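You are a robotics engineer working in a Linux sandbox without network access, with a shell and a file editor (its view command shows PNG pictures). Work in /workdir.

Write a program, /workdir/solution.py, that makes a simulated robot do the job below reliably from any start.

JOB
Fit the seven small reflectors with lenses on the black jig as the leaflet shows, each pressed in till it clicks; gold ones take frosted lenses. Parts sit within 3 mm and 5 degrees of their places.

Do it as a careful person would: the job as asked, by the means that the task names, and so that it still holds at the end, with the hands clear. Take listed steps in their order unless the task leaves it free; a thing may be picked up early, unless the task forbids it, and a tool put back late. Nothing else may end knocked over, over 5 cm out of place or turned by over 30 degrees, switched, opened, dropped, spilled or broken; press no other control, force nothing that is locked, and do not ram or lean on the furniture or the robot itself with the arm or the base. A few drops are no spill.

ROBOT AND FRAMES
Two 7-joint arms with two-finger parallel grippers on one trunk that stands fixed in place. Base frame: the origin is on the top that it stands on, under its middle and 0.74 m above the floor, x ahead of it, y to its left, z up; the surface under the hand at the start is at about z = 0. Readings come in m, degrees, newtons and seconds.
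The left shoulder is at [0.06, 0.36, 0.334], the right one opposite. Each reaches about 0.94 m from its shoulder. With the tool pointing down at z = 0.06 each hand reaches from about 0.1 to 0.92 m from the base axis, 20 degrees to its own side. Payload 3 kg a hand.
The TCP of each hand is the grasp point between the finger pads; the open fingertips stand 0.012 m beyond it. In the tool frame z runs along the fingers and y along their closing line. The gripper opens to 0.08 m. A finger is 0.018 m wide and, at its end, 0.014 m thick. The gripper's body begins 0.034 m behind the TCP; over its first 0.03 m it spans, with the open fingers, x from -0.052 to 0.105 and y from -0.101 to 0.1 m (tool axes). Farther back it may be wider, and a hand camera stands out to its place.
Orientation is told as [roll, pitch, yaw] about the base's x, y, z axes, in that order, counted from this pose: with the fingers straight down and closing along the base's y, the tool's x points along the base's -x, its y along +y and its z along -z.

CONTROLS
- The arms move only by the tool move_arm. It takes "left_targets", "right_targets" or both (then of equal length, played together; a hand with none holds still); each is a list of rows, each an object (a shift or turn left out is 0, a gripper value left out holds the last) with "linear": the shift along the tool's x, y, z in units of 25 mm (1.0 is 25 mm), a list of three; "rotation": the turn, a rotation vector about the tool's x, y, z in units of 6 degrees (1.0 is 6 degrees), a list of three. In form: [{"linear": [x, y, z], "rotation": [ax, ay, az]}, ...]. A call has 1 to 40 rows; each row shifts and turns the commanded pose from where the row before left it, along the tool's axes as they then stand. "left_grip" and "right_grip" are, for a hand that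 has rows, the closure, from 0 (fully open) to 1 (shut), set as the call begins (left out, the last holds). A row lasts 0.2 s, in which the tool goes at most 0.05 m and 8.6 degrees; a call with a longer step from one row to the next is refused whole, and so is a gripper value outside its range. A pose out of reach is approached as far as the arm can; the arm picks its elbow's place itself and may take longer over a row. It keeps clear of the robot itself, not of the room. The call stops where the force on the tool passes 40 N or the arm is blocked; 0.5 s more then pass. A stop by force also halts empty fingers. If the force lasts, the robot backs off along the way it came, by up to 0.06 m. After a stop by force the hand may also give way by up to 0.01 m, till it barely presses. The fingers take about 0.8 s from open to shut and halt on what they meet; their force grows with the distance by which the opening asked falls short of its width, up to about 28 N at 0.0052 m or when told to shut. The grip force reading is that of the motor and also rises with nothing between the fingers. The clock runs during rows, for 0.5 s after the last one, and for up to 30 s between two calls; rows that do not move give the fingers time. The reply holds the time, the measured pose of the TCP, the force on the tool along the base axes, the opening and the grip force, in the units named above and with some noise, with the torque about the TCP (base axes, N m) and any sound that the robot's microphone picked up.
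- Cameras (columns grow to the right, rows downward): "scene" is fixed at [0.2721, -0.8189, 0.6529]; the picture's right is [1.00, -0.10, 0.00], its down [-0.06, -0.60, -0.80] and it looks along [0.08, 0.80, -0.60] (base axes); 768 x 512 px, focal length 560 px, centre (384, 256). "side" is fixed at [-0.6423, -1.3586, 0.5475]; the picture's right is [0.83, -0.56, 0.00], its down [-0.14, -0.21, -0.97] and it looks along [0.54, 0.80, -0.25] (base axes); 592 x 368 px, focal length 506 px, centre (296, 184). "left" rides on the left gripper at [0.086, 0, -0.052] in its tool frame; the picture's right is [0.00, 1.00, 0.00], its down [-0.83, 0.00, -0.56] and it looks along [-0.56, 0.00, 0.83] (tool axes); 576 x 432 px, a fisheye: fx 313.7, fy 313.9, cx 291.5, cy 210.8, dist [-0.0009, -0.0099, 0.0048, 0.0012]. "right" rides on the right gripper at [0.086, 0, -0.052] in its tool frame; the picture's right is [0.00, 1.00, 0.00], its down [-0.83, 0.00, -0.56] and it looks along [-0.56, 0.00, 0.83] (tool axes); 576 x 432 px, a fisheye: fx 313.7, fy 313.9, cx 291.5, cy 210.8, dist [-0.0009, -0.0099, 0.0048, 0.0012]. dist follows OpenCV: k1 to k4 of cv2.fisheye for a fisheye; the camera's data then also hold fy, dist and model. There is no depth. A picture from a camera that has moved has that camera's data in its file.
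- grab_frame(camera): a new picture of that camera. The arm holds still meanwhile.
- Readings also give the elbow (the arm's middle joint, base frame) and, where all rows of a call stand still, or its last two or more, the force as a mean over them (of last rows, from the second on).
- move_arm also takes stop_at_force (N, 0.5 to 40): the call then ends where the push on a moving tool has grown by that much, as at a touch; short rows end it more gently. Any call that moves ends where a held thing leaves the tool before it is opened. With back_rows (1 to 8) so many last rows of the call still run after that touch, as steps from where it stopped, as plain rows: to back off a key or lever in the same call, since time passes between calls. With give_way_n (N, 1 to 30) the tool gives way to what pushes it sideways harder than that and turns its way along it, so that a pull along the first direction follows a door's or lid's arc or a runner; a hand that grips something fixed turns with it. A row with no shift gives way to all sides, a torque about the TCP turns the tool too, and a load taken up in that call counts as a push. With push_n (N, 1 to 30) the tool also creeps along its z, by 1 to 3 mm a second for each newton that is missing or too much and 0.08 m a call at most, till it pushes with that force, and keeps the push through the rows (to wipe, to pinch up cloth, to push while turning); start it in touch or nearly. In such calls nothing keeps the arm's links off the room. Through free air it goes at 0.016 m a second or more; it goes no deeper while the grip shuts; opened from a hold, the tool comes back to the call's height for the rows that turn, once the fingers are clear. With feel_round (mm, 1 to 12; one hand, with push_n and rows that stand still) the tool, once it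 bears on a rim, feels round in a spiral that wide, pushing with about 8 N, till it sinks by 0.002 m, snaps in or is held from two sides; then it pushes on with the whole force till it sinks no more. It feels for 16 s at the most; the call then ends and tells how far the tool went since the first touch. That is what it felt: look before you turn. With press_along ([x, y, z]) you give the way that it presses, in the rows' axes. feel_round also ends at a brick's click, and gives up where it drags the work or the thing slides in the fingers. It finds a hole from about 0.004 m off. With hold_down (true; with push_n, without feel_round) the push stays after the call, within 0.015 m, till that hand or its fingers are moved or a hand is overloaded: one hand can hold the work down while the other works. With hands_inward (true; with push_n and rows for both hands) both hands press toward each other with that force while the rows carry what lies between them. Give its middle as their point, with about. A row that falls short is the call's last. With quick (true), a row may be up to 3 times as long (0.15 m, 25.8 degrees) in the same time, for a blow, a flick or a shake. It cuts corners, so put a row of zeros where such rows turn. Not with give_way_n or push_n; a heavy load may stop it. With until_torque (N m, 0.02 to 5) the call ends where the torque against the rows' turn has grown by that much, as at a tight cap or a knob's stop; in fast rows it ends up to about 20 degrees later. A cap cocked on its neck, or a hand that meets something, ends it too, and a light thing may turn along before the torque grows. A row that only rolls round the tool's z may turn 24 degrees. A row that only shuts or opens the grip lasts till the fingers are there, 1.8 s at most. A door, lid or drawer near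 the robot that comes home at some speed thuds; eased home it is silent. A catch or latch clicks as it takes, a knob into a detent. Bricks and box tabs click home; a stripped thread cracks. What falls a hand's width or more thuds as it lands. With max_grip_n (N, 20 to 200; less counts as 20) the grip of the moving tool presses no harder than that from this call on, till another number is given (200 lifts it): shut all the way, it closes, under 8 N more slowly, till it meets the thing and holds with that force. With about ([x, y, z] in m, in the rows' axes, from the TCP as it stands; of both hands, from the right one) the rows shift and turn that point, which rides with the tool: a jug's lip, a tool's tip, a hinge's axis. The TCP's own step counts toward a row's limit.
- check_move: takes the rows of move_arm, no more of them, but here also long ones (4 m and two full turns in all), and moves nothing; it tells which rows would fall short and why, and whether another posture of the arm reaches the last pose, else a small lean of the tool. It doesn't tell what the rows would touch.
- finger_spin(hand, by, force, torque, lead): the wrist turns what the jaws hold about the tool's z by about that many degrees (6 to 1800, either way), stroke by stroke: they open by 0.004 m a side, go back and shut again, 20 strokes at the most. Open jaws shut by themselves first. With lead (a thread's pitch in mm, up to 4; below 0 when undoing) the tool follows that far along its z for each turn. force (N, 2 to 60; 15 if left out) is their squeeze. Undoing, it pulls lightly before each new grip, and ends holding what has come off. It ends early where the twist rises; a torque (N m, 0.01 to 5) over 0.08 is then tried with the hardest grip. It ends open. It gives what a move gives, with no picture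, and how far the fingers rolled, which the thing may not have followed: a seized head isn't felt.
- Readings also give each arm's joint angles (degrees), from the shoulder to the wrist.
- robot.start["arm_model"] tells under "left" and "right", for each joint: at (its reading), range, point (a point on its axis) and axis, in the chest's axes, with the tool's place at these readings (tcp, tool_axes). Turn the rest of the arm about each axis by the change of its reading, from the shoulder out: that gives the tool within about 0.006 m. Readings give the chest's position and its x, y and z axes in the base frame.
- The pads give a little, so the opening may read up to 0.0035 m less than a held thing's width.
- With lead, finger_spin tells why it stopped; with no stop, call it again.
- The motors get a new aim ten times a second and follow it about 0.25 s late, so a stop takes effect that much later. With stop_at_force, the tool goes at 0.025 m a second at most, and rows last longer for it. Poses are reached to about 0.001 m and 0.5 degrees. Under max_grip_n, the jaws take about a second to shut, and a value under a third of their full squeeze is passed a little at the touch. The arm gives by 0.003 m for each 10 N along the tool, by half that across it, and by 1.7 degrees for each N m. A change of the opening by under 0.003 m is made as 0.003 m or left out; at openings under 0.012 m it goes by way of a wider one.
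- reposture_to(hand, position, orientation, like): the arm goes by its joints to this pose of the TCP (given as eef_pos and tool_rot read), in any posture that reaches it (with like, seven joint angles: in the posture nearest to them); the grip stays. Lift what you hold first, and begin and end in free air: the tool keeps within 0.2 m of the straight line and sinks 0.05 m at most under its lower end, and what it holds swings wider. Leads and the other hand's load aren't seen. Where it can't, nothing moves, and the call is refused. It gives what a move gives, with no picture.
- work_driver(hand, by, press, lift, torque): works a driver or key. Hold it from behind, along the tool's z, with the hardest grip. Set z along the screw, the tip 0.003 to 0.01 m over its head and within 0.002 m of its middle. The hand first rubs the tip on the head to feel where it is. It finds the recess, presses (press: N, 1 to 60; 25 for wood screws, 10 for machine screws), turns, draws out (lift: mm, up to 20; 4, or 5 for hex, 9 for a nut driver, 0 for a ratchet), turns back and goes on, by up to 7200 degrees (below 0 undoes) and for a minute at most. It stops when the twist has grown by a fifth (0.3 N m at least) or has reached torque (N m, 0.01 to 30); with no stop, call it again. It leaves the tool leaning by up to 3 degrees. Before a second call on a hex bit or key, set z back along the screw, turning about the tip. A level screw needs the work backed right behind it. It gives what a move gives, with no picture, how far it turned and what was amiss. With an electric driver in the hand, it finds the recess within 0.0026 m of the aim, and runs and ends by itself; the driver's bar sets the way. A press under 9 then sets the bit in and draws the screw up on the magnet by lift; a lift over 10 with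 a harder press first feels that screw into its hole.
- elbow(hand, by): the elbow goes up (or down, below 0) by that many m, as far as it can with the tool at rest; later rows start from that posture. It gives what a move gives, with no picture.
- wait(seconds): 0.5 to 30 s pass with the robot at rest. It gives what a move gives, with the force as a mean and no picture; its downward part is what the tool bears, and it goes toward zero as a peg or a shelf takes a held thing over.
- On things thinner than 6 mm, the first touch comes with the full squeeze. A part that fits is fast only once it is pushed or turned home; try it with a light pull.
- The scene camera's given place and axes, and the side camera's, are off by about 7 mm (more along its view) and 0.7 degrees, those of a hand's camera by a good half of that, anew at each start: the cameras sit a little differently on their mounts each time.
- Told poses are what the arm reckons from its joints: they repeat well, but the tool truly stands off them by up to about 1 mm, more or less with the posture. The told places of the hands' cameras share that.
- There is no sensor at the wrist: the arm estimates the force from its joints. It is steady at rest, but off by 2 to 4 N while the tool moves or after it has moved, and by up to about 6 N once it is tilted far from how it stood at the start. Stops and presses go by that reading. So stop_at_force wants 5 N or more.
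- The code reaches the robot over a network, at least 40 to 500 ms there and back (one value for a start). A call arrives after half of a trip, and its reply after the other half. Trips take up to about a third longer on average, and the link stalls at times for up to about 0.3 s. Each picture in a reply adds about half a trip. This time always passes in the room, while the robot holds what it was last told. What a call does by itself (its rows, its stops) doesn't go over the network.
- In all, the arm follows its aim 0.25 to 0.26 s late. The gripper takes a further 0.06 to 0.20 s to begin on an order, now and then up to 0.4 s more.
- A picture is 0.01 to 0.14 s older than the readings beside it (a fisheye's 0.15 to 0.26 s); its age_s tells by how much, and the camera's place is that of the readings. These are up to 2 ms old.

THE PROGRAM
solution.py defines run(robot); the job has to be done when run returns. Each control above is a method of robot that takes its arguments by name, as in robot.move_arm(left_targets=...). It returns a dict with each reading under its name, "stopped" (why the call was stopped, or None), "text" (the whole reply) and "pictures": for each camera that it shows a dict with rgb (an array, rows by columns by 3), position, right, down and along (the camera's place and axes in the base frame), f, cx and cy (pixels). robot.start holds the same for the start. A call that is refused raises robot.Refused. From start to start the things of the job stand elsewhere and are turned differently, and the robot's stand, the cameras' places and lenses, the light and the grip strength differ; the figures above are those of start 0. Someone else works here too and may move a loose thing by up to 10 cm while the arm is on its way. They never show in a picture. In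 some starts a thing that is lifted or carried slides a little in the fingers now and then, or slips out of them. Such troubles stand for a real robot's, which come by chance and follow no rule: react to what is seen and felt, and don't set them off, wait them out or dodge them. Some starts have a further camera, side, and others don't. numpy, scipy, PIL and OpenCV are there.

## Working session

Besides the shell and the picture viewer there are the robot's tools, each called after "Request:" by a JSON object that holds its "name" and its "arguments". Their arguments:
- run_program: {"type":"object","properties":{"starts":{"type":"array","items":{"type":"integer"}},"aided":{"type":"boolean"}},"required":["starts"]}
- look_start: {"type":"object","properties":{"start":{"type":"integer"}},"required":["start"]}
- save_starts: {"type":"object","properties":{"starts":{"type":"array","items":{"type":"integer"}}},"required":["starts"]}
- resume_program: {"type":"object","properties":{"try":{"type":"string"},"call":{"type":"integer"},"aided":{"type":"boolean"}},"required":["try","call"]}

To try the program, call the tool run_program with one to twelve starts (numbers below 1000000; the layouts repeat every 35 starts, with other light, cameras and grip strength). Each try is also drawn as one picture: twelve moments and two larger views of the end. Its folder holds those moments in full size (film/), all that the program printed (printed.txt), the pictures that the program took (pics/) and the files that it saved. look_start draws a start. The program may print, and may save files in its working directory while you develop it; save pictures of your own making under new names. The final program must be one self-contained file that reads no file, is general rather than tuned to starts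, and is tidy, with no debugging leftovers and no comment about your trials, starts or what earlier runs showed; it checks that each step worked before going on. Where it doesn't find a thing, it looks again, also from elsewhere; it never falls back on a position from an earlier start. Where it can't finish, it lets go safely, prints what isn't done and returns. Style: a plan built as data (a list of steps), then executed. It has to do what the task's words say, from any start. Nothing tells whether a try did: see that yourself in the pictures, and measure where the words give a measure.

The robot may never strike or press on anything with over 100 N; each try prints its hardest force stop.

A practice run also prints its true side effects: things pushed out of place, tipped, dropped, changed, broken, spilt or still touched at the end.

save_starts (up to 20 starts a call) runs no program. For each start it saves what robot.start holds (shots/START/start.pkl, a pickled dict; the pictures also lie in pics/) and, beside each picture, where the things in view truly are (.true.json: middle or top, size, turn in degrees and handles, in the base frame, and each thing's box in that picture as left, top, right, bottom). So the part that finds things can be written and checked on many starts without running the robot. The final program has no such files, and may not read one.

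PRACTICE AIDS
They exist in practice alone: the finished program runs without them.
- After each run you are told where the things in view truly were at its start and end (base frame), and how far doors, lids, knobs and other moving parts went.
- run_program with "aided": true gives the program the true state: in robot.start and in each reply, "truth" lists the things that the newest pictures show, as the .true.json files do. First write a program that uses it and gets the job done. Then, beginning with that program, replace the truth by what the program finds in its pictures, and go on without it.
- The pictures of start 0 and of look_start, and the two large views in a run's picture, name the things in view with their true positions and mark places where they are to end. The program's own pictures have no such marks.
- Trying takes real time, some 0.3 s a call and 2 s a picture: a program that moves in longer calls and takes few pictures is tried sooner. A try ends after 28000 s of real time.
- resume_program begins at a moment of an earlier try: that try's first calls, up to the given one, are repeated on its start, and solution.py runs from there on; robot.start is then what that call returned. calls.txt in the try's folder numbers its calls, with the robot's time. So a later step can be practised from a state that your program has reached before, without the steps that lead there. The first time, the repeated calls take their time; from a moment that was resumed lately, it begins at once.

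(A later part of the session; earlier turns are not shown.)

```bash
cd /workdir && python data.py runs/024_*; for s in 44 46; do echo; echo == $s; grep -h "CAL" runs/024_start$s/log.txt; grep -h "HELD\|REFUSED\|EARLY\|AGAIN\|PRESSED" runs/024_start$s/log.txt | cut -c1-200 | tr '\n' ';' | sed 's/HELD//g; s/  */ /g'; done; echo; sed -n '/^240 /,/^290 /p' runs/024_start44/log.txt | cut -c1-175 | grep -v "swing\|let_go"
```

```text
371

== 44
CAL right [-0.0037 -0.0003  0.0065 -0.0104  0.002   0.0029] [ 0.3558  0.0302  0.012  -0.001 ] True
CAL left [-0.0025  0.0033 -0.0084  0.0008 -0.006  -0.0015] [ 0.3541  0.0298  0.012  -0.0005] True
 [1.2 0.3 0.1] 0; [ 1.1 -0.1 -0.6] 0; [ 0.9 1. -0.3] 0; [1. 0.6 0.7] 0; [ 1.7 0.2 -0.1] 0; [0.3 1.1 0.1] 0; [ 1.1 -0.6 0.4] 0; [-0.7 -0.8 -0.6] 0;EARLY 0.2;PRESSED [-0.0001 -0.0009 0.0024] 0.23437818331377847 True; [-1.6 0.1 -0.3] 1;EARLY 3.9; [-0.5 -0.3 -4.7] 3;EARLY 4.6; [-0.8 -0.3 -0.3] 0;EARLY 0.1;PRESSED [ 0.0004 -0.0002 0.0024] 0.24632835260459351 True; [-0.6 -0.5 -0.6] 0;EARLY 0.0;PRESSED [-0.0004 -0.0007 0.0024] 0.2057819379227502 True; [-0.4 -0.7 -0.5] 0;EARLY 0.0;PRESSED [-0.0014 -0.0008 0.0024] 0.4077642395028046 True; [-0.8 -0.5 -0.3] 0;EARLY 0.0;PRESSED [-0.0001 0.0005 0.0024] 0.3856255301407405 True; [-0.7 -0.3 0.1] 0;EARLY 0.5;PRESSED [-0.0002 0.0003 0.0024] 0.40240831457610643 True; [-1.3 0. 0.2] 1;EARLY 0.1;PRESSED [0.0003 0.0011 0.0024] 0.2418018217597689 True;
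== 46
CAL right [ 0.0014  0.      0.0043 -0.0011 -0.0101 -0.0019] [ 0.3548  0.1801  0.012  -0.0016] True
CAL left [-0.0032 -0.0013  0.005  -0.0025  0.0028  0.0031] [0.3552 0.1805 0.012  0.0002] True
 [-1.2 -0.2 0.3] 0; [ 0.1 -0.8 -0.3] 0; [-0.1 -0.4 -0.2] 0; [-0.3 -0.6 0.1] 0; [-0.1 -0. -0. ] 0; [ 0.1 -0.7 -0.2] 0;AGAIN clear [0.2527 0.5477 0.004 ]; [ 0.3 -0. -0.1] 0; [-0.3 0.3 -0.2] 0;EARLY -0.3;PRESSED [-0.0004 -0.0002 0.0024] 0.2237848741667611 True; [ 0.2 0.3 -0.3] 0;EARLY 0.1;PRESSED [ 0.0004 -0.0001 0.0024] 0.24743013552256993 True; [ 0.2 -0.1 -0.3] 0;EARLY -0.2;PRESSED [-0.0008 -0.0005 0.0024] 0.21815760721053395 True; [-0.6 0.7 -0.3] 0;EARLY -0.1;PRESSED [-0.0006 0.0007 0.0024] 0.40362877877695225 True; [-0.4 0.1 0.4] 0;EARLY 0.1;PRESSED [-0.0013 0.0006 0.0024] 0.40529513646449356 True; [-0.4 0.6 0.1] 0;EARLY 0.0;PRESSED [-0.0009 0. 0.0024] 0.30482385818447383 True; [0.3 0.3 0.1] 0;EARLY 0.1;PRESSED [ 0.0002 -0.0004 0.0024] 0.31409733220934866 True;
240 take<fit t 383.3 [0.3442, -0.2901, 0.0635] [-0.1, 20.2, 15.2] F [-2.1, -0.2, 1.6] op 0.0801 0.0   J [ 87  15 -66 160  25  37 -19]
241 lower<take t 385.4 [0.3377, -0.2928, 0.045] [-0.1, 20.1, 15.2] F [-0.5, -0.5, 0.9] op 0.0801 0.1   J [ 80  19 -57 160  32  35 -24]
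242 set_opening<take t 387.1 [0.3375, -0.2928, 0.045] [-0.1, 20.1, 15.2] F [-0.4, -0.4, 1.2] op 0.0198 27.3   J [ 80  18 -57 160  32  35 -24]
243 take<fit t 388.1 [0.3374, -0.2931, 0.053] [-0.1, 20.1, 15.2] F [-0.1, 0.1, -0.7] op 0.0198 27.5   J [ 83  16 -61 161  29  35 -22]
244 take<fit t 389.7 [0.3568, -0.2877, 0.0997] [-0.1, 20.1, 15.2] F [-1.5, 0.2, -1.1] op 0.0198 27.0   J [111  11 -93 159  16  43 -13]
247 press_in<fit t 395.1 [0.3874, -0.0018, 0.1003] [-0.1, 19.8, -44.8] F [-0.8, 0.4, 0.3] op 0.0195 26.8   J [ 84  20 -39 136  54  42  46]
LOOK 37 press_in<fit
HELD [-1.6  0.1 -0.3] 1
249 hold_over<press_in t 397.5 [0.3542, 0.0306, 0.1002] [-0.1, 19.8, -44.8] F [-0.1, -0.4, -1.8] op 0.0195 26.9   J [ 87  20 -36 136  55  39  50]
250 hold_over<press_in t 398.9 [0.3541, 0.0301, 0.0699] [-0.1, 19.8, -44.9] F [0.4, 0.6, -0.7] op 0.0192 26.9   J [ 84  25 -33 134  61  38  46]
251 lower<set_down t 401.4 [0.3549, 0.0312, 0.0603] [-0.1, 19.8, -44.8] F [-0.2, 0.4, 0.9] op 0.0192 26.2 STOP ): the force on the tool changed by as muc  J [ 83  26 -32 134  
EARLY 3.9
TROUBLE gold 1 the reflector met the rim of its lens
252 put_back<fit t 403.0 [0.3544, 0.0305, 0.1001] [-0.1, 19.8, -44.8] F [-0.4, 0.2, -1.9] op 0.0192 27.5   J [ 86  20 -35 136  54  39  51]
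256 hold_over<put_back t 409.5 [0.3371, -0.2926, 0.1001] [0.1, 20.1, 15.1] F [-0.2, 1.4, -0.5] op 0.0192 27.9   J [ 84 -12 -75 163 -19  43  13]
257 hold_over<put_back t 411.3 [0.3376, -0.292, 0.0591] [0.2, 20.1, 15.2] F [-1.1, 0.8, -0.7] op 0.0192 26.8   J [ 83  14 -62 162  24  35 -18]
258 lower<set_down t 413.7 [0.3384, -0.2921, 0.0484] [0.1, 20.1, 15.2] F [-0.4, 0.1, 0.0] op 0.0192 27.0 STOP ): the force on the tool changed by as muc  J [ 79  16 -57 161  2
262 look_from<search t 420.6 [0.4101, -0.2695, 0.2402] [0.0, 29.9, 9.9] F [-1.2, 1.4, -0.6] op 0.0801 0.1   J [ 117   24 -106  137   20   82  -15]
LOOK 38 look_from<search
265 go_to_part<fit t 426.3 [0.3563, -0.2875, 0.1002] [-0.1, 20.1, 15.1] F [-1.6, 1.5, 0.9] op 0.0801 0.1   J [111  13 -92 159  19  44 -15]
LOOK 39 go_to_part<fit
267 set_opening<take t 428.3 [0.3563, -0.2875, 0.1002] [-0.1, 20.1, 15.1] F [-1.6, 1.5, 0.8] op 0.0801 0.0   J [111  13 -92 159  19  44 -15]
268 take<fit t 429.9 [0.3437, -0.2912, 0.0643] [-0.1, 20.1, 15.1] F [-0.2, 0.3, 1.1] op 0.0801 0.1   J [ 88  15 -67 160  26  37 -19]
269 lower<take t 432.1 [0.336, -0.2932, 0.0453] [-0.1, 20.1, 15.1] F [0.1, 0.9, 1.0] op 0.0801 0.1   J [ 81  19 -58 160  33  35 -24]
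270 set_opening<take t 433.7 [0.336, -0.2931, 0.0453] [-0.1, 20.1, 15.1] F [0.1, 0.8, 1.1] op 0.0192 26.7   J [ 81  19 -58 160  33  35 -24]
271 take<fit t 434.7 [0.3358, -0.2932, 0.0523] [-0.1, 20.1, 15.1] F [-0.4, -0.3, -1.2] op 0.0192 27.5   J [ 84  17 -61 161  30  35 -22]
272 take<fit t 436.3 [0.3563, -0.2881, 0.1002] [-0.1, 20.1, 15.1] F [-0.8, 1.5, 0.8] op 0.0189 26.8   J [113   9 -95 159  14  43 -11]
275 press_in<fit t 441.9 [0.3871, -0.0013, 0.1] [0.0, 20.0, -45.0] F [-1.5, 2.0, 1.0] op 0.0189 26.5   J [ 84  20 -39 136  54  42  46]
LOOK 40 press_in<fit
HELD [-0.5 -0.3 -4.7] 3
277 hold_over<press_in t 444.2 [0.3548, 0.0302, 0.1] [0.0, 20.0, -45.0] F [0.3, 1.5, 0.5] op 0.0189 27.0   J [ 87  20 -36 136  55  39  50]
278 hold_over<press_in t 445.6 [0.3549, 0.0304, 0.0698] [0.0, 20.0, -45.0] F [-0.6, -0.2, 1.2] op 0.0189 27.2   J [ 84  25 -33 134  61  38  46]
279 lower<set_down t 448.1 [0.3557, 0.0308, 0.0613] [0.0, 20.0, -45.0] F [-1.4, 1.4, 1.7] op 0.0189 27.1 STOP ): the force on the tool changed by as muc  J [ 83  26 -32 134  6
EARLY 4.6
TROUBLE gold 1 the reflector met the rim of its lens
280 put_back<fit t 449.7 [0.3542, 0.0304, 0.0995] [0.0, 20.0, -45.0] F [-0.4, 2.2, -1.6] op 0.0189 27.1   J [ 86  20 -35 136  55  39  50]
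283 hold_over<put_back t 455.3 [0.3359, -0.2931, 0.1] [0.1, 20.0, 14.7] F [0.2, 0.1, 0.2] op 0.0189 26.9   J [ 82 -12 -74 163 -19  43  13]
284 hold_over<put_back t 457.2 [0.3363, -0.2935, 0.0596] [0.1, 20.0, 14.7] F [-1.4, 0.6, 1.4] op 0.0189 27.3   J [ 80  12 -61 162  21  34 -16]
285 lower<set_down t 459.6 [0.3364, -0.2925, 0.0494] [0.1, 20.0, 14.8] F [-1.3, 2.5, 1.0] op 0.0189 26.7 STOP ): the force on the tool changed by as muc  J [ 77  15 -55 161  2
289 look_from<search t 466.6 [0.4101, -0.2696, 0.2401] [-0.1, 30.2, 10.1] F [-1.1, 0.5, 0.8] op 0.0798 0.1   J [ 117   24 -106  137   20   82  -15]
LOOK 41 look_from<search
292 go_to_part<fit t 472.3 [0.356, -0.2874, 0.1] [-0.1, 20.0, 14.9] F [-1.4, 0.8, 0.5] op 0.0798 0.2   J [111  13 -92 159  19  44 -15]
LOOK 42 go_to_part<fit
294 set_opening<take t 474.3 [0.356, -0.2874, 0.1] [-0.1, 20.0, 14.9] F [-1.4, 0.9, 0.5] op 0.0798 0.0   J [111  13 -92 159  19  44 -15]
295 take<fit t 476.0 [0.3432, -0.2908, 0.0642] [-0.1, 20.1, 14.9] F [-1.5, -0.3, 0.2] op 0.0798 0.0   J [ 88  15 -67 160  26  37 -19]
296 lower<take t 478.2 [0.3367, -0.2928, 0.0447] [-0.1, 20.0, 14.8] F [-1.5, 0.7, 0.7] op 0.0798 0.2   J [ 81  19 -57 160  33  35 -24]
297 set_opening<take t 479.8 [0.3366, -0.2927, 0.0447] [-0.1, 20.0, 14.9] F [-1.5, 0.7, 0.7] op 0.0195 27.5   J [ 81  19 -57 160  33  35 -24]
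298 take<fit t 480.8 [0.3361, -0.2917, 0.053] [-0.1, 20.0, 14.9] F [-1.3, 0.1, -0.7] op 0.0195 26.8   J [ 84  17 -61 161  30  35 -22]
299 take<fit t 482.4 [0.3553, -0.2877, 0.0999] [-0.1, 20.1, 14.9] F [-2.8, 0.6, -1.8] op 0.0195 27.2   J [114   9 -96 160  14  43 -11]
302 press_in<fit t 488.0 [0.3876, -0.0015, 0.1] [0.0, 19.7, -44.9] F [-0.3, 0.9, 0.4] op 0.0195 27.8   J [ 84  20 -39 136  54  42  46]
LOOK 43 press_in<fit
HELD [-0.8 -0.3 -0.3] 0
304 hold_over<press_in t 490.4 [0.3552, 0.0297, 0.0998] [0.0, 19.7, -44.9] F [-1.1, -1.2, 0.7] op 0.0195 27.1   J [ 87  20 -36 136  55  39  50]
305 hold_over<press_in t 491.7 [0.355, 0.0296, 0.0697] [0.0, 19.8, -45.0] F [-0.9, 0.1, 1.4] op 0.0195 26.9   J [ 84  25 -33 134  61  38  46]
306 lower<set_down t 494.7 [0.3552, 0.0306, 0.0562] [0.0, 19.8, -44.9] F [-0.3, 0.1, 1.2] op 0.0195 26.7 STOP d): the force on the tool changed by as mu  J [ 83  27 -31 134  6
EARLY 0.1
307 push<press_in t 495.9 [0.3549, 0.0304, 0.0561] [0.0, 19.9, -44.9] F [-1.0, -0.1, 6.0] op 0.0195 27.0   J [ 83  27 -31 134  63  38  44]
308 push<press_in t 497.1 [0.3554, 0.0307, 0.056] [0.0, 19.9, -44.9] F [-1.4, -0.5, 8.9] op 0.0195 27.2   J [ 83  27 -31 134  63  38  44]
309 push<press_in t 498.3 [0.3555, 0.0307, 0.056] [0.1, 19.8, -44.9] F [-0.6, -0.4, 11.2] op 0.0195 27.3   J [ 83  27 -31 134  63  38  44]
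310 push<press_in t 499.6 [0.3559, 0.0307, 0.0558] [0.1, 19.8, -45.0] F [-1.7, -1.4, 16.7] op 0.0195 27.0   J [ 83  27 -31 134  63  38  44]
311 push<press_in t 500.8 [0.3561, 0.031, 0.0557] [0.1, 19.8, -44.9] F [-2.3, -1.8, 19.2] op 0.0195 27.0   J [ 83  27 -31 133  63  38  44]
312 push<press_in t 502.0 [0.3559, 0.0306, 0.0549] [0.2, 19.8, -44.9] F [-3.4, -2.3, 22.5] op 0.0195 26.8  snap J [ 82  27 -31 133  63  37  44]
313 press_in<fit t 503.0 [0.3546, 0.03, 0.0554] [0.0, 19.7, -44.9] F [-0.6, 1.4, 0.4] op 0.0195 27.2   J [ 83  27 -31 134  63  37  44]
316 press_in<fit t 507.3 [0.3545, 0.0281, 0.0995] [0.0, 19.8, -45.0] F [-0.3, 0.4, -1.2] op 0.0798 0.1   J [ 85  19 -34 136  54  38  51]
LOOK 44 press_in<fit
PRESSED [ 0.0004 -0.0002  0.0024] 0.24632835260459351 True
320 go_to_part<fit t 513.6 [0.3335, -0.3639, 0.0999] [0.1, 30.0, 0.0] F [-1.4, 0.1, 0.2] op 0.0798 0.0   J [ 91  18 -86 158  22  55 -18]
LOOK 45 go_to_part<fit
322 set_opening<take t 515.6 [0.3335, -0.3639, 0.0999] [0.1, 30.0, 0.0] F [-1.4, 0.1, 0.2] op 0.0798 0.0   J [ 91  18 -86 158  22  55 -18]
323 take<fit t 517.4 [0.3114, -0.3639, 0.0629] [0.1, 30.0, -0.1] F [-1.5, 0.9, 0.7] op 0.0798 0.1   J [ 78  20 -70 160  28  48 -21]
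324 lower<take t 519.6 [0.3025, -0.3644, 0.046] [0.1, 30.0, -0.1] F [-2.1, 0.7, 1.2] op 0.0798 0.1   J [ 72  22 -62 161  33  45 -24]
325 set_opening<take t 521.6 [0.3024, -0.3643, 0.046] [0.1, 30.0, 0.0] F [-2.0, 0.8, 1.1] op 0.0198 26.7   J [ 72  22 -62 161  33  45 -24]
326 take<fit t 522.6 [0.3025, -0.3642, 0.0537] [0.1, 30.0, 0.0] F [-0.6, 0.9, -0.1] op 0.0198 26.6   J [ 75  20 -66 161  30  46 -23]
327 take<fit t 524.3 [0.3334, -0.3632, 0.0997] [0.1, 30.0, 0.0] F [-1.2, 1.0, -0.9] op 0.0198 27.5   J [ 91  16 -86 158  21  54 -17]
329 press_in<fit t 528.5 [0.3989, -0.0616, 0.0996] [0.0, 29.8, -14.9] F [-0.7, 0.1, 0.1] op 0.0198 27.3   J [ 76  24 -42 130  44  62  17]
LOOK 46 press_in<fit
HELD [-0.6 -0.5 -0.6] 0
331 hold_over<press_in t 530.9 [0.3556, -0.0509, 0.0994] [0.0, 29.8, -15.0] F [-0.8, -1.0, -0.6] op 0.0198 26.6   J [ 80  20 -41 136  44  58  20]
332 hold_over<press_in t 532.3 [0.3561, -0.0511, 0.0707] [0.0, 29.8, -15.0] F [-0.9, -0.1, 1.3] op 0.0198 27.0   J [ 78  24 -38 135  48  57  16]
333 lower<set_down t 535.1 [0.356, -0.0512, 0.0574] [0.0, 29.8, -15.0] F [-0.8, 0.4, 2.5] op 0.0198 26.8 STOP d): the force on the tool changed by as mu  J [ 77  26 -36 135  5
EARLY 0.0
334 push<press_in t 536.3 [0.3561, -0.0511, 0.0573] [0.0, 29.9, -14.9] F [-1.2, 0.2, 4.7] op 0.0198 27.0   J [ 76  26 -36 134  50  56  15]
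335 push<press_in t 537.5 [0.3565, -0.0508, 0.0572] [0.1, 29.9, -14.9] F [-1.1, 0.0, 10.8] op 0.0198 26.8   J [ 76  27 -36 134  50  56  15]
336 push<press_in t 538.7 [0.3566, -0.0507, 0.0571] [0.1, 29.9, -14.9] F [-1.7, -0.3, 13.8] op 0.0198 26.8   J [ 76  27 -36 134  50  56  15]
337 push<press_in t 539.9 [0.3569, -0.0504, 0.0569] [0.1, 29.9, -14.9] F [-2.9, -1.3, 20.0] op 0.0198 27.3   J [ 76  27 -36 134  50  56  15]
338 push<press_in t 541.1 [0.3567, -0.0505, 0.0558] [0.1, 29.9, -14.9] F [-4.4, -1.5, 20.7] op 0.0198 27.0  snap J [ 76  27 -36 134  50  56  15]
339 press_in<fit t 542.1 [0.3556, -0.0506, 0.0567] [0.1, 29.8, -14.9] F [-1.2, 1.1, 0.9] op 0.0198 27.0   J [ 76  26 -36 135  50  56  15]
342 press_in<fit t 546.4 [0.3555, -0.0504, 0.0998] [0.0, 30.0, -15.0] F [-0.7, 1.1, -0.9] op 0.0801 0.1   J [ 78  19 -39 136  44  58  20]
LOOK 47 press_in<fit
PRESSED [-0.0004 -0.0007  0.0024] 0.2057819379227502 True
345 go_to_part<fit t 551.4 [0.3781, -0.2175, 0.0998] [0.0, 9.9, 15.0] F [1.1, 1.3, 0.7] op 0.0801 0.1   J [111   7 -84 158  18  32  -4]
LOOK 48 go_to_part<fit
347 set_opening<take t 553.2 [0.378, -0.2175, 0.0998] [0.0, 9.9, 15.0] F [1.1, 1.2, 0.7] op 0.0801 0.0   J [111   7 -84 158  18  32  -4]
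348 take<fit t 554.8 [0.3717, -0.2191, 0.0639] [0.0, 9.9, 14.9] F [-0.3, -0.7, 1.0] op 0.0801 0.0   J [ 89  16 -57 158  35  28 -16]
349 lower<take t 557.0 [0.369, -0.2186, 0.0442] [0.0, 9.9, 15.0] F [-0.4, 0.8, 1.4] op 0.0801 0.1   J [ 83  20 -49 156  43  27 -22]
350 set_opening<take t 558.6 [0.369, -0.2183, 0.0443] [0.0, 9.9, 15.0] F [-0.5, 1.0, 1.5] op 0.0198 27.2   J [ 83  20 -49 156  43  27 -22]
351 take<fit t 559.6 [0.369, -0.2185, 0.0524] [0.0, 9.9, 15.0] F [0.4, 1.0, -0.7] op 0.0198 27.1   J [ 85  18 -52 157  40  27 -19]
352 take<fit t 561.3 [0.3777, -0.2172, 0.0999] [0.0, 10.0, 14.9] F [-1.1, 0.6, 0.9] op 0.0198 27.3   J [106   3 -81 159  10  31   1]
354 press_in<fit t 565.8 [0.329, 0.0585, 0.0998] [0.0, 10.2, -15.0] F [-0.1, -0.1, -1.0] op 0.0198 27.0   J [ 85  20 -28 134  33  36  45]
LOOK 49 press_in<fit
HELD [-0.4 -0.7 -0.5] 0
356 hold_over<press_in t 568.1 [0.2853, 0.0691, 0.0998] [0.1, 10.2, -14.9] F [-0.2, 2.0, 0.3] op 0.0198 27.1   J [ 88  17 -26 137  32  34  50]
357 hold_over<press_in t 569.8 [0.2852, 0.0691, 0.0692] [0.0, 10.2, -15.0] F [1.0, 0.9, 0.9] op 0.0198 26.8   J [ 86  22 -22 136  37  31  46]
358 lower<set_down t 572.5 [0.2852, 0.0699, 0.0557] [0.0, 10.2, -15.0] F [0.1, 0.4, 1.5] op 0.0198 27.1 STOP d): the force on the tool changed by as mu  J [ 84  24 -21 135  39
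EARLY 0.0
359 push<press_in t 573.7 [0.2853, 0.07, 0.0557] [0.1, 10.1, -15.0] F [0.0, 0.2, 3.5] op 0.0198 26.9   J [ 84  24 -21 135  39  30  44]
360 push<press_in t 574.8 [0.2853, 0.0698, 0.0556] [0.2, 10.1, -14.9] F [0.1, 1.0, 8.2] op 0.0198 27.2   J [ 84  24 -21 135  39  30  44]
361 push<press_in t 576.0 [0.2856, 0.0702, 0.0555] [0.1, 10.2, -14.9] F [-1.3, -1.2, 10.8] op 0.0198 26.8   J [ 84  24 -21 135  39  30  44]
362 push<press_in t 577.2 [0.2857, 0.0704, 0.0555] [0.2, 10.2, -14.9] F [-1.0, -0.7, 15.4] op 0.0198 26.9   J [ 84  24 -21 135  40  30  44]
363 push<press_in t 578.4 [0.286, 0.0705, 0.0554] [0.2, 10.2, -14.9] F [-1.5, -1.3, 17.9] op 0.0198 27.8   J [ 84  24 -21 135  40  30  44]
364 push<press_in t 579.6 [0.2862, 0.0704, 0.0541] [0.2, 10.2, -14.9] F [-3.4, -3.1, 21.4] op 0.0195 26.9  snap J [ 84  24 -21 135  40  30  44]
365 press_in<fit t 580.6 [0.2849, 0.0693, 0.0548] [0.0, 10.2, -15.0] F [0.0, 0.9, -0.3] op 0.0198 27.0   J [ 84  24 -21 135  39  30  44]
368 press_in<fit t 584.8 [0.2845, 0.0692, 0.0994] [0.0, 10.2, -15.0] F [0.7, 1.8, -0.1] op 0.0798 0.0   J [ 87  17 -24 137  32  34  50]
LOOK 50 press_in<fit
PRESSED [-0.0014 -0.0008  0.0024] 0.4077642395028046 True
371 go_to_part<fit t 590.0 [0.4261, -0.2875, 0.1001] [0.0, 9.9, -44.9] F [-0.1, 0.7, -0.3] op 0.0798 0.0   J [ 66   5 -54 156  26  29  33]
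LOOK 51 go_to_part<fit
373 set_opening<take t 592.6 [0.4257, -0.2889, 0.1001] [0.0, 9.9, -44.9] F [-0.1, 0.9, -0.3] op 0.0798 0.0   J [ 66   5 -54 156  26  29  33]
374 take<fit t 594.3 [0.4208, -0.2845, 0.064] [0.0, 9.9, -44.9] F [1.0, 1.7, 0.7] op 0.0798 0.0   J [ 60  14 -44 154  44  27  20]
375 lower<take t 596.4 [0.4186, -0.2817, 0.0439] [0.0, 9.9, -44.9] F [-1.5, 0.8, 1.2] op 0.0798 0.0   J [ 57  19 -38 153  52  26  15]
376 set_opening<take t 598.3 [0.4186, -0.2818, 0.0438] [0.0, 9.9, -44.9] F [-1.6, 0.7, 1.5] op 0.0195 27.1   J [ 57  19 -38 153  52  26  15]
377 take<fit t 599.4 [0.4183, -0.282, 0.052] [0.0, 9.9, -44.8] F [-0.5, 0.5, 0.0] op 0.0195 27.1   J [ 58  17 -40 154  49  26  17]
378 take<fit t 601.0 [0.4259, -0.2889, 0.0994] [0.0, 9.9, -44.8] F [0.2, 1.7, 0.3] op 0.0195 27.1   J [ 64   5 -53 156  26  29  33]
380 press_in<fit t 605.6 [0.4648, 0.0474, 0.1001] [0.1, 10.0, -30.2] F [-0.9, 1.2, -0.1] op 0.0195 27.4   J [ 43  26   0 120  16  38  61]
LOOK 52 press_in<fit
HELD [-0.8 -0.5 -0.3] 0
382 hold_over<press_in t 608.0 [0.4262, 0.0707, 0.0995] [0.1, 9.9, -30.2] F [-0.1, -0.3, -0.5] op 0.0195 26.9   J [ 47  25   2 122  16  36  65]
383 hold_over<press_in t 609.6 [0.4259, 0.0701, 0.0687] [0.1, 10.0, -30.2] F [-1.6, 0.2, 0.0] op 0.0195 27.2   J [ 46  29   2 122  16  33  64]
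384 lower<set_down t 612.6 [0.4267, 0.0706, 0.0552] [0.0, 10.0, -30.2] F [-0.4, 1.6, 1.1] op 0.0195 26.4 STOP d): the force on the tool changed by as mu  J [ 46  31   2 121  1
EARLY 0.0
385 push<press_in t 613.8 [0.4263, 0.0706, 0.0552] [0.1, 10.0, -30.2] F [-0.8, 1.3, 5.0] op 0.0195 26.3   J [ 46  31   2 121  17  32  64]
386 push<press_in t 615.0 [0.4266, 0.0708, 0.0551] [0.0, 9.9, -30.2] F [-1.4, 0.3, 7.6] op 0.0195 26.9   J [ 46  31   2 121  17  32  64]
387 push<press_in t 616.2 [0.4266, 0.0709, 0.0551] [0.1, 9.9, -30.2] F [-0.6, 0.4, 9.5] op 0.0195 26.8   J [ 46  31   2 121  17  31  64]
388 push<press_in t 617.5 [0.4266, 0.071, 0.055] [0.1, 9.9, -30.2] F [-1.9, -0.9, 13.8] op 0.0195 27.2   J [ 46  31   2 121  17  31  64]
389 push<press_in t 618.6 [0.4266, 0.0711, 0.0549] [0.2, 9.9, -30.2] F [-2.8, -1.8, 16.4] op 0.0195 26.7   J [ 46  31   2 121  17  31  64]
390 push<press_in t 620.0 [0.4264, 0.0702, 0.0535] [0.2, 9.9, -30.3] F [-0.6, 0.8, 2.6] op 0.0195 26.8 STOP ): the force on the tool passed its limit  snap J [ 46  31   2 121 
391 press_in<fit t 621.0 [0.4262, 0.0702, 0.0542] [0.3, 9.9, -30.3] F [0.2, 1.7, -0.9] op 0.0195 26.8   J [ 46  31   2 121  17  31  64]
394 press_in<fit t 625.5 [0.4259, 0.07, 0.0993] [0.3, 9.9, -30.3] F [-0.5, -0.3, 0.3] op 0.0801 0.1   J [ 46  25   2 122  16  36  65]
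LOOK 53 press_in<fit
PRESSED [-0.0001  0.0005  0.0024] 0.3856255301407405 True
398 go_to_part<fit t 632.0 [0.3088, -0.2889, 0.1001] [0.0, 44.8, 14.9] F [-0.5, -0.3, 0.2] op 0.0801 0.0   J [ 71  14 -53 150  11  67  -9]
LOOK 54 go_to_part<fit
400 set_opening<take t 633.9 [0.3088, -0.2889, 0.1001] [0.0, 44.8, 14.9] F [-0.5, -0.3, 0.1] op 0.0801 0.0   J [ 71  14 -53 150  11  67  -9]
401 take<fit t 635.9 [0.2693, -0.2989, 0.0597] [0.0, 44.8, 14.9] F [-1.2, 1.0, 0.4] op 0.0801 0.1   J [ 69  18 -48 156  18  59 -13]
402 lower<take t 638.1 [0.2562, -0.3027, 0.046] [-0.1, 44.8, 14.9] F [0.4, 0.6, -0.3] op 0.0801 0.0   J [ 68  20 -46 158  20  56 -15]
403 set_opening<take t 639.7 [0.2562, -0.3026, 0.0461] [0.0, 44.8, 14.9] F [0.4, 0.5, -0.4] op 0.0198 26.7   J [ 68  20 -46 158  20  56 -15]
404 take<fit t 640.7 [0.2562, -0.3026, 0.0539] [0.0, 44.8, 14.9] F [-0.3, 0.0, -0.2] op 0.0198 27.2   J [ 71  18 -49 158  19  57 -14]
405 take<fit t 642.6 [0.3079, -0.2893, 0.1007] [0.0, 44.9, 14.9] F [-0.7, -0.2, -0.6] op 0.0198 27.3   J [ 71  13 -53 151  11  68  -9]
408 press_in<fit t 649.1 [0.2422, -0.0217, 0.1] [0.3, 45.2, -165.0] F [0.8, 1.4, -0.9] op 0.0195 27.2   J [ 108    5  -38  158 -106   35  -24]
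LOOK 55 press_in<fit
HELD [-0.7 -0.3  0.1] 0
410 hold_over<press_in t 651.4 [0.286, -0.0099, 0.0997] [0.3, 45.2, -165.0] F [-0.3, 2.2, 0.5] op 0.0195 27.4   J [ 103   10  -40  153 -111   30  -23]
411 hold_over<press_in t 653.0 [0.2858, -0.0092, 0.0713] [0.3, 45.2, -165.1] F [-0.7, 2.1, -0.1] op 0.0195 27.3   J [ 104   17  -39  150 -115   27  -14]
412 lower<set_down t 655.8 [0.2858, -0.0091, 0.058] [0.2, 45.2, -165.0] F [-1.1, 1.3, -0.4] op 0.0198 26.9 STOP d): the force on the tool changed by as mu  J [ 103   20  -37  
EARLY 0.5
413 push<press_in t 657.0 [0.2858, -0.009, 0.0578] [0.2, 45.3, -165.1] F [-1.2, 0.4, 6.4] op 0.0198 27.4   J [ 103   20  -37  149 -117   27  -10]
414 push<press_in t 658.2 [0.2858, -0.0089, 0.0578] [0.2, 45.3, -165.1] F [-0.9, -0.2, 10.1] op 0.0198 27.0   J [ 103   20  -37  149 -117   27  -10]
415 push<press_in t 659.4 [0.2858, -0.0086, 0.0577] [0.2, 45.4, -165.1] F [-0.9, -0.8, 13.9] op 0.0195 26.9   J [ 103   20  -37  149 -117   27  -10]
416 push<press_in t 660.6 [0.2857, -0.0091, 0.0564] [-0.1, 45.1, -165.3] F [-0.2, -1.6, 17.5] op 0.0195 26.7  snap J [ 102   21  -37  149 -118   27  -10]
417 press_in<fit t 661.6 [0.2854, -0.009, 0.0565] [0.1, 44.9, -165.2] F [-0.7, 1.5, -0.4] op 0.0195 26.7   J [ 102   21  -37  149 -118   27  -10]
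420 press_in<fit t 666.1 [0.286, -0.0102, 0.0992] [0.0, 44.9, -165.2] F [-0.2, 1.7, -0.3] op 0.0798 0.1   J [ 104   10  -40  153 -112   29  -23]
LOOK 56 press_in<fit
PRESSED [-0.0002  0.0003  0.0024] 0.40240831457610643 True
423 go_to_part<fit t 672.6 [0.4022, -0.3438, 0.1005] [0.2, 20.2, 30.1] F [-0.6, 0.3, -1.1] op 0.0798 0.0   J [ 78   9 -70 154   2  42 -24]
LOOK 57 go_to_part<fit
425 set_opening<take t 674.3 [0.4022, -0.3437, 0.1005] [0.2, 20.2, 30.1] F [-0.7, 0.3, -1.1] op 0.0798 0.1   J [ 78   9 -70 154   2  42 -24]
426 take<fit t 675.9 [0.3907, -0.3504, 0.0641] [0.2, 20.2, 30.1] F [-0.1, -0.1, 0.9] op 0.0798 0.0   J [ 68  17 -57 155  13  35 -33]
427 lower<take t 678.1 [0.3853, -0.3538, 0.045] [0.1, 20.2, 30.2] F [0.0, 0.5, 1.2] op 0.0798 0.2   J [ 63  21 -51 156  18  32 -36]
428 set_opening<take t 679.7 [0.3853, -0.3537, 0.045] [0.2, 20.2, 30.2] F [0.1, 0.5, 1.3] op 0.0195 26.8   J [ 63  21 -51 156  18  32 -36]
429 take<fit t 680.7 [0.3849, -0.3535, 0.0531] [0.2, 20.2, 30.2] F [-0.5, 1.8, -0.6] op 0.0195 26.8   J [ 65  19 -54 156  16  33 -35]
430 take<fit t 682.4 [0.4016, -0.3438, 0.0997] [0.2, 20.2, 30.2] F [-0.7, 0.1, -0.7] op 0.0195 26.3   J [ 78  10 -70 154   2  41 -25]
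432 press_in<fit t 687.0 [0.4031, 0.0293, 0.0998] [0.0, 19.8, 119.9] F [-0.4, 0.5, -1.6] op 0.0195 27.1   J [ 65  22 -12 127 -21  41 -50]
LOOK 58 press_in<fit
HELD [-1.3  0.   0.2] 1
434 hold_over<press_in t 689.4 [0.4257, -0.0106, 0.0997] [0.0, 19.8, 119.9] F [-0.1, 0.8, -0.8] op 0.0195 27.7   J [ 62  20 -14 131 -23  38 -52]
435 hold_over<press_in t 690.8 [0.4261, -0.0104, 0.0705] [0.0, 19.8, 119.9] F [-1.2, 0.9, -0.4] op 0.0195 26.8   J [ 61  24 -14 130 -24  35 -51]
436 lower<set_down t 693.6 [0.4266, -0.0104, 0.0565] [0.0, 19.8, 119.9] F [-1.4, 1.5, 1.4] op 0.0195 27.4 STOP d): the force on the tool changed by as mu  J [ 61  26 -14 130 -
EARLY 0.1
437 push<press_in t 694.8 [0.4259, -0.0105, 0.0563] [-0.1, 19.9, 119.9] F [-0.3, 1.7, 3.3] op 0.0195 27.0   J [ 61  26 -14 130 -24  34 -50]
438 push<press_in t 696.0 [0.4262, -0.0098, 0.0562] [-0.1, 19.9, 119.9] F [-1.0, 0.8, 8.2] op 0.0195 27.3   J [ 61  26 -13 130 -24  34 -50]
439 push<press_in t 697.1 [0.4267, -0.0096, 0.0561] [-0.1, 19.8, 119.9] F [-1.5, 0.8, 10.7] op 0.0195 27.0   J [ 61  26 -13 130 -24  34 -50]
440 push<press_in t 698.4 [0.4266, -0.0095, 0.056] [-0.3, 19.8, 119.8] F [-1.1, 0.4, 15.1] op 0.0195 27.2   J [ 61  26 -14 130 -24  33 -50]
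441 push<press_in t 699.6 [0.4268, -0.0092, 0.0559] [-0.3, 19.8, 119.8] F [-1.4, -0.3, 17.5] op 0.0195 26.6   J [ 61  26 -13 130 -24  33 -50]
442 push<press_in t 700.8 [0.4266, -0.0096, 0.0548] [-0.2, 19.8, 119.7] F [-1.9, 1.1, 3.1] op 0.0195 27.7 STOP ): the force on the tool passed its limit  snap J [ 61  26 -13 1
443 press_in<fit t 701.8 [0.4265, -0.0105, 0.0559] [-0.2, 19.7, 119.7] F [-1.4, 1.5, 0.1] op 0.0195 26.5   J [ 61  26 -13 130 -24  33 -50]
446 press_in<fit t 706.1 [0.4264, -0.0102, 0.0998] [-0.3, 19.8, 119.7] F [0.4, 1.2, 0.0] op 0.0801 0.0   J [ 60  20 -13 131 -24  38 -52]
LOOK 59 press_in<fit
PRESSED [0.0003 0.0011 0.0024] 0.2418018217597689 True
```

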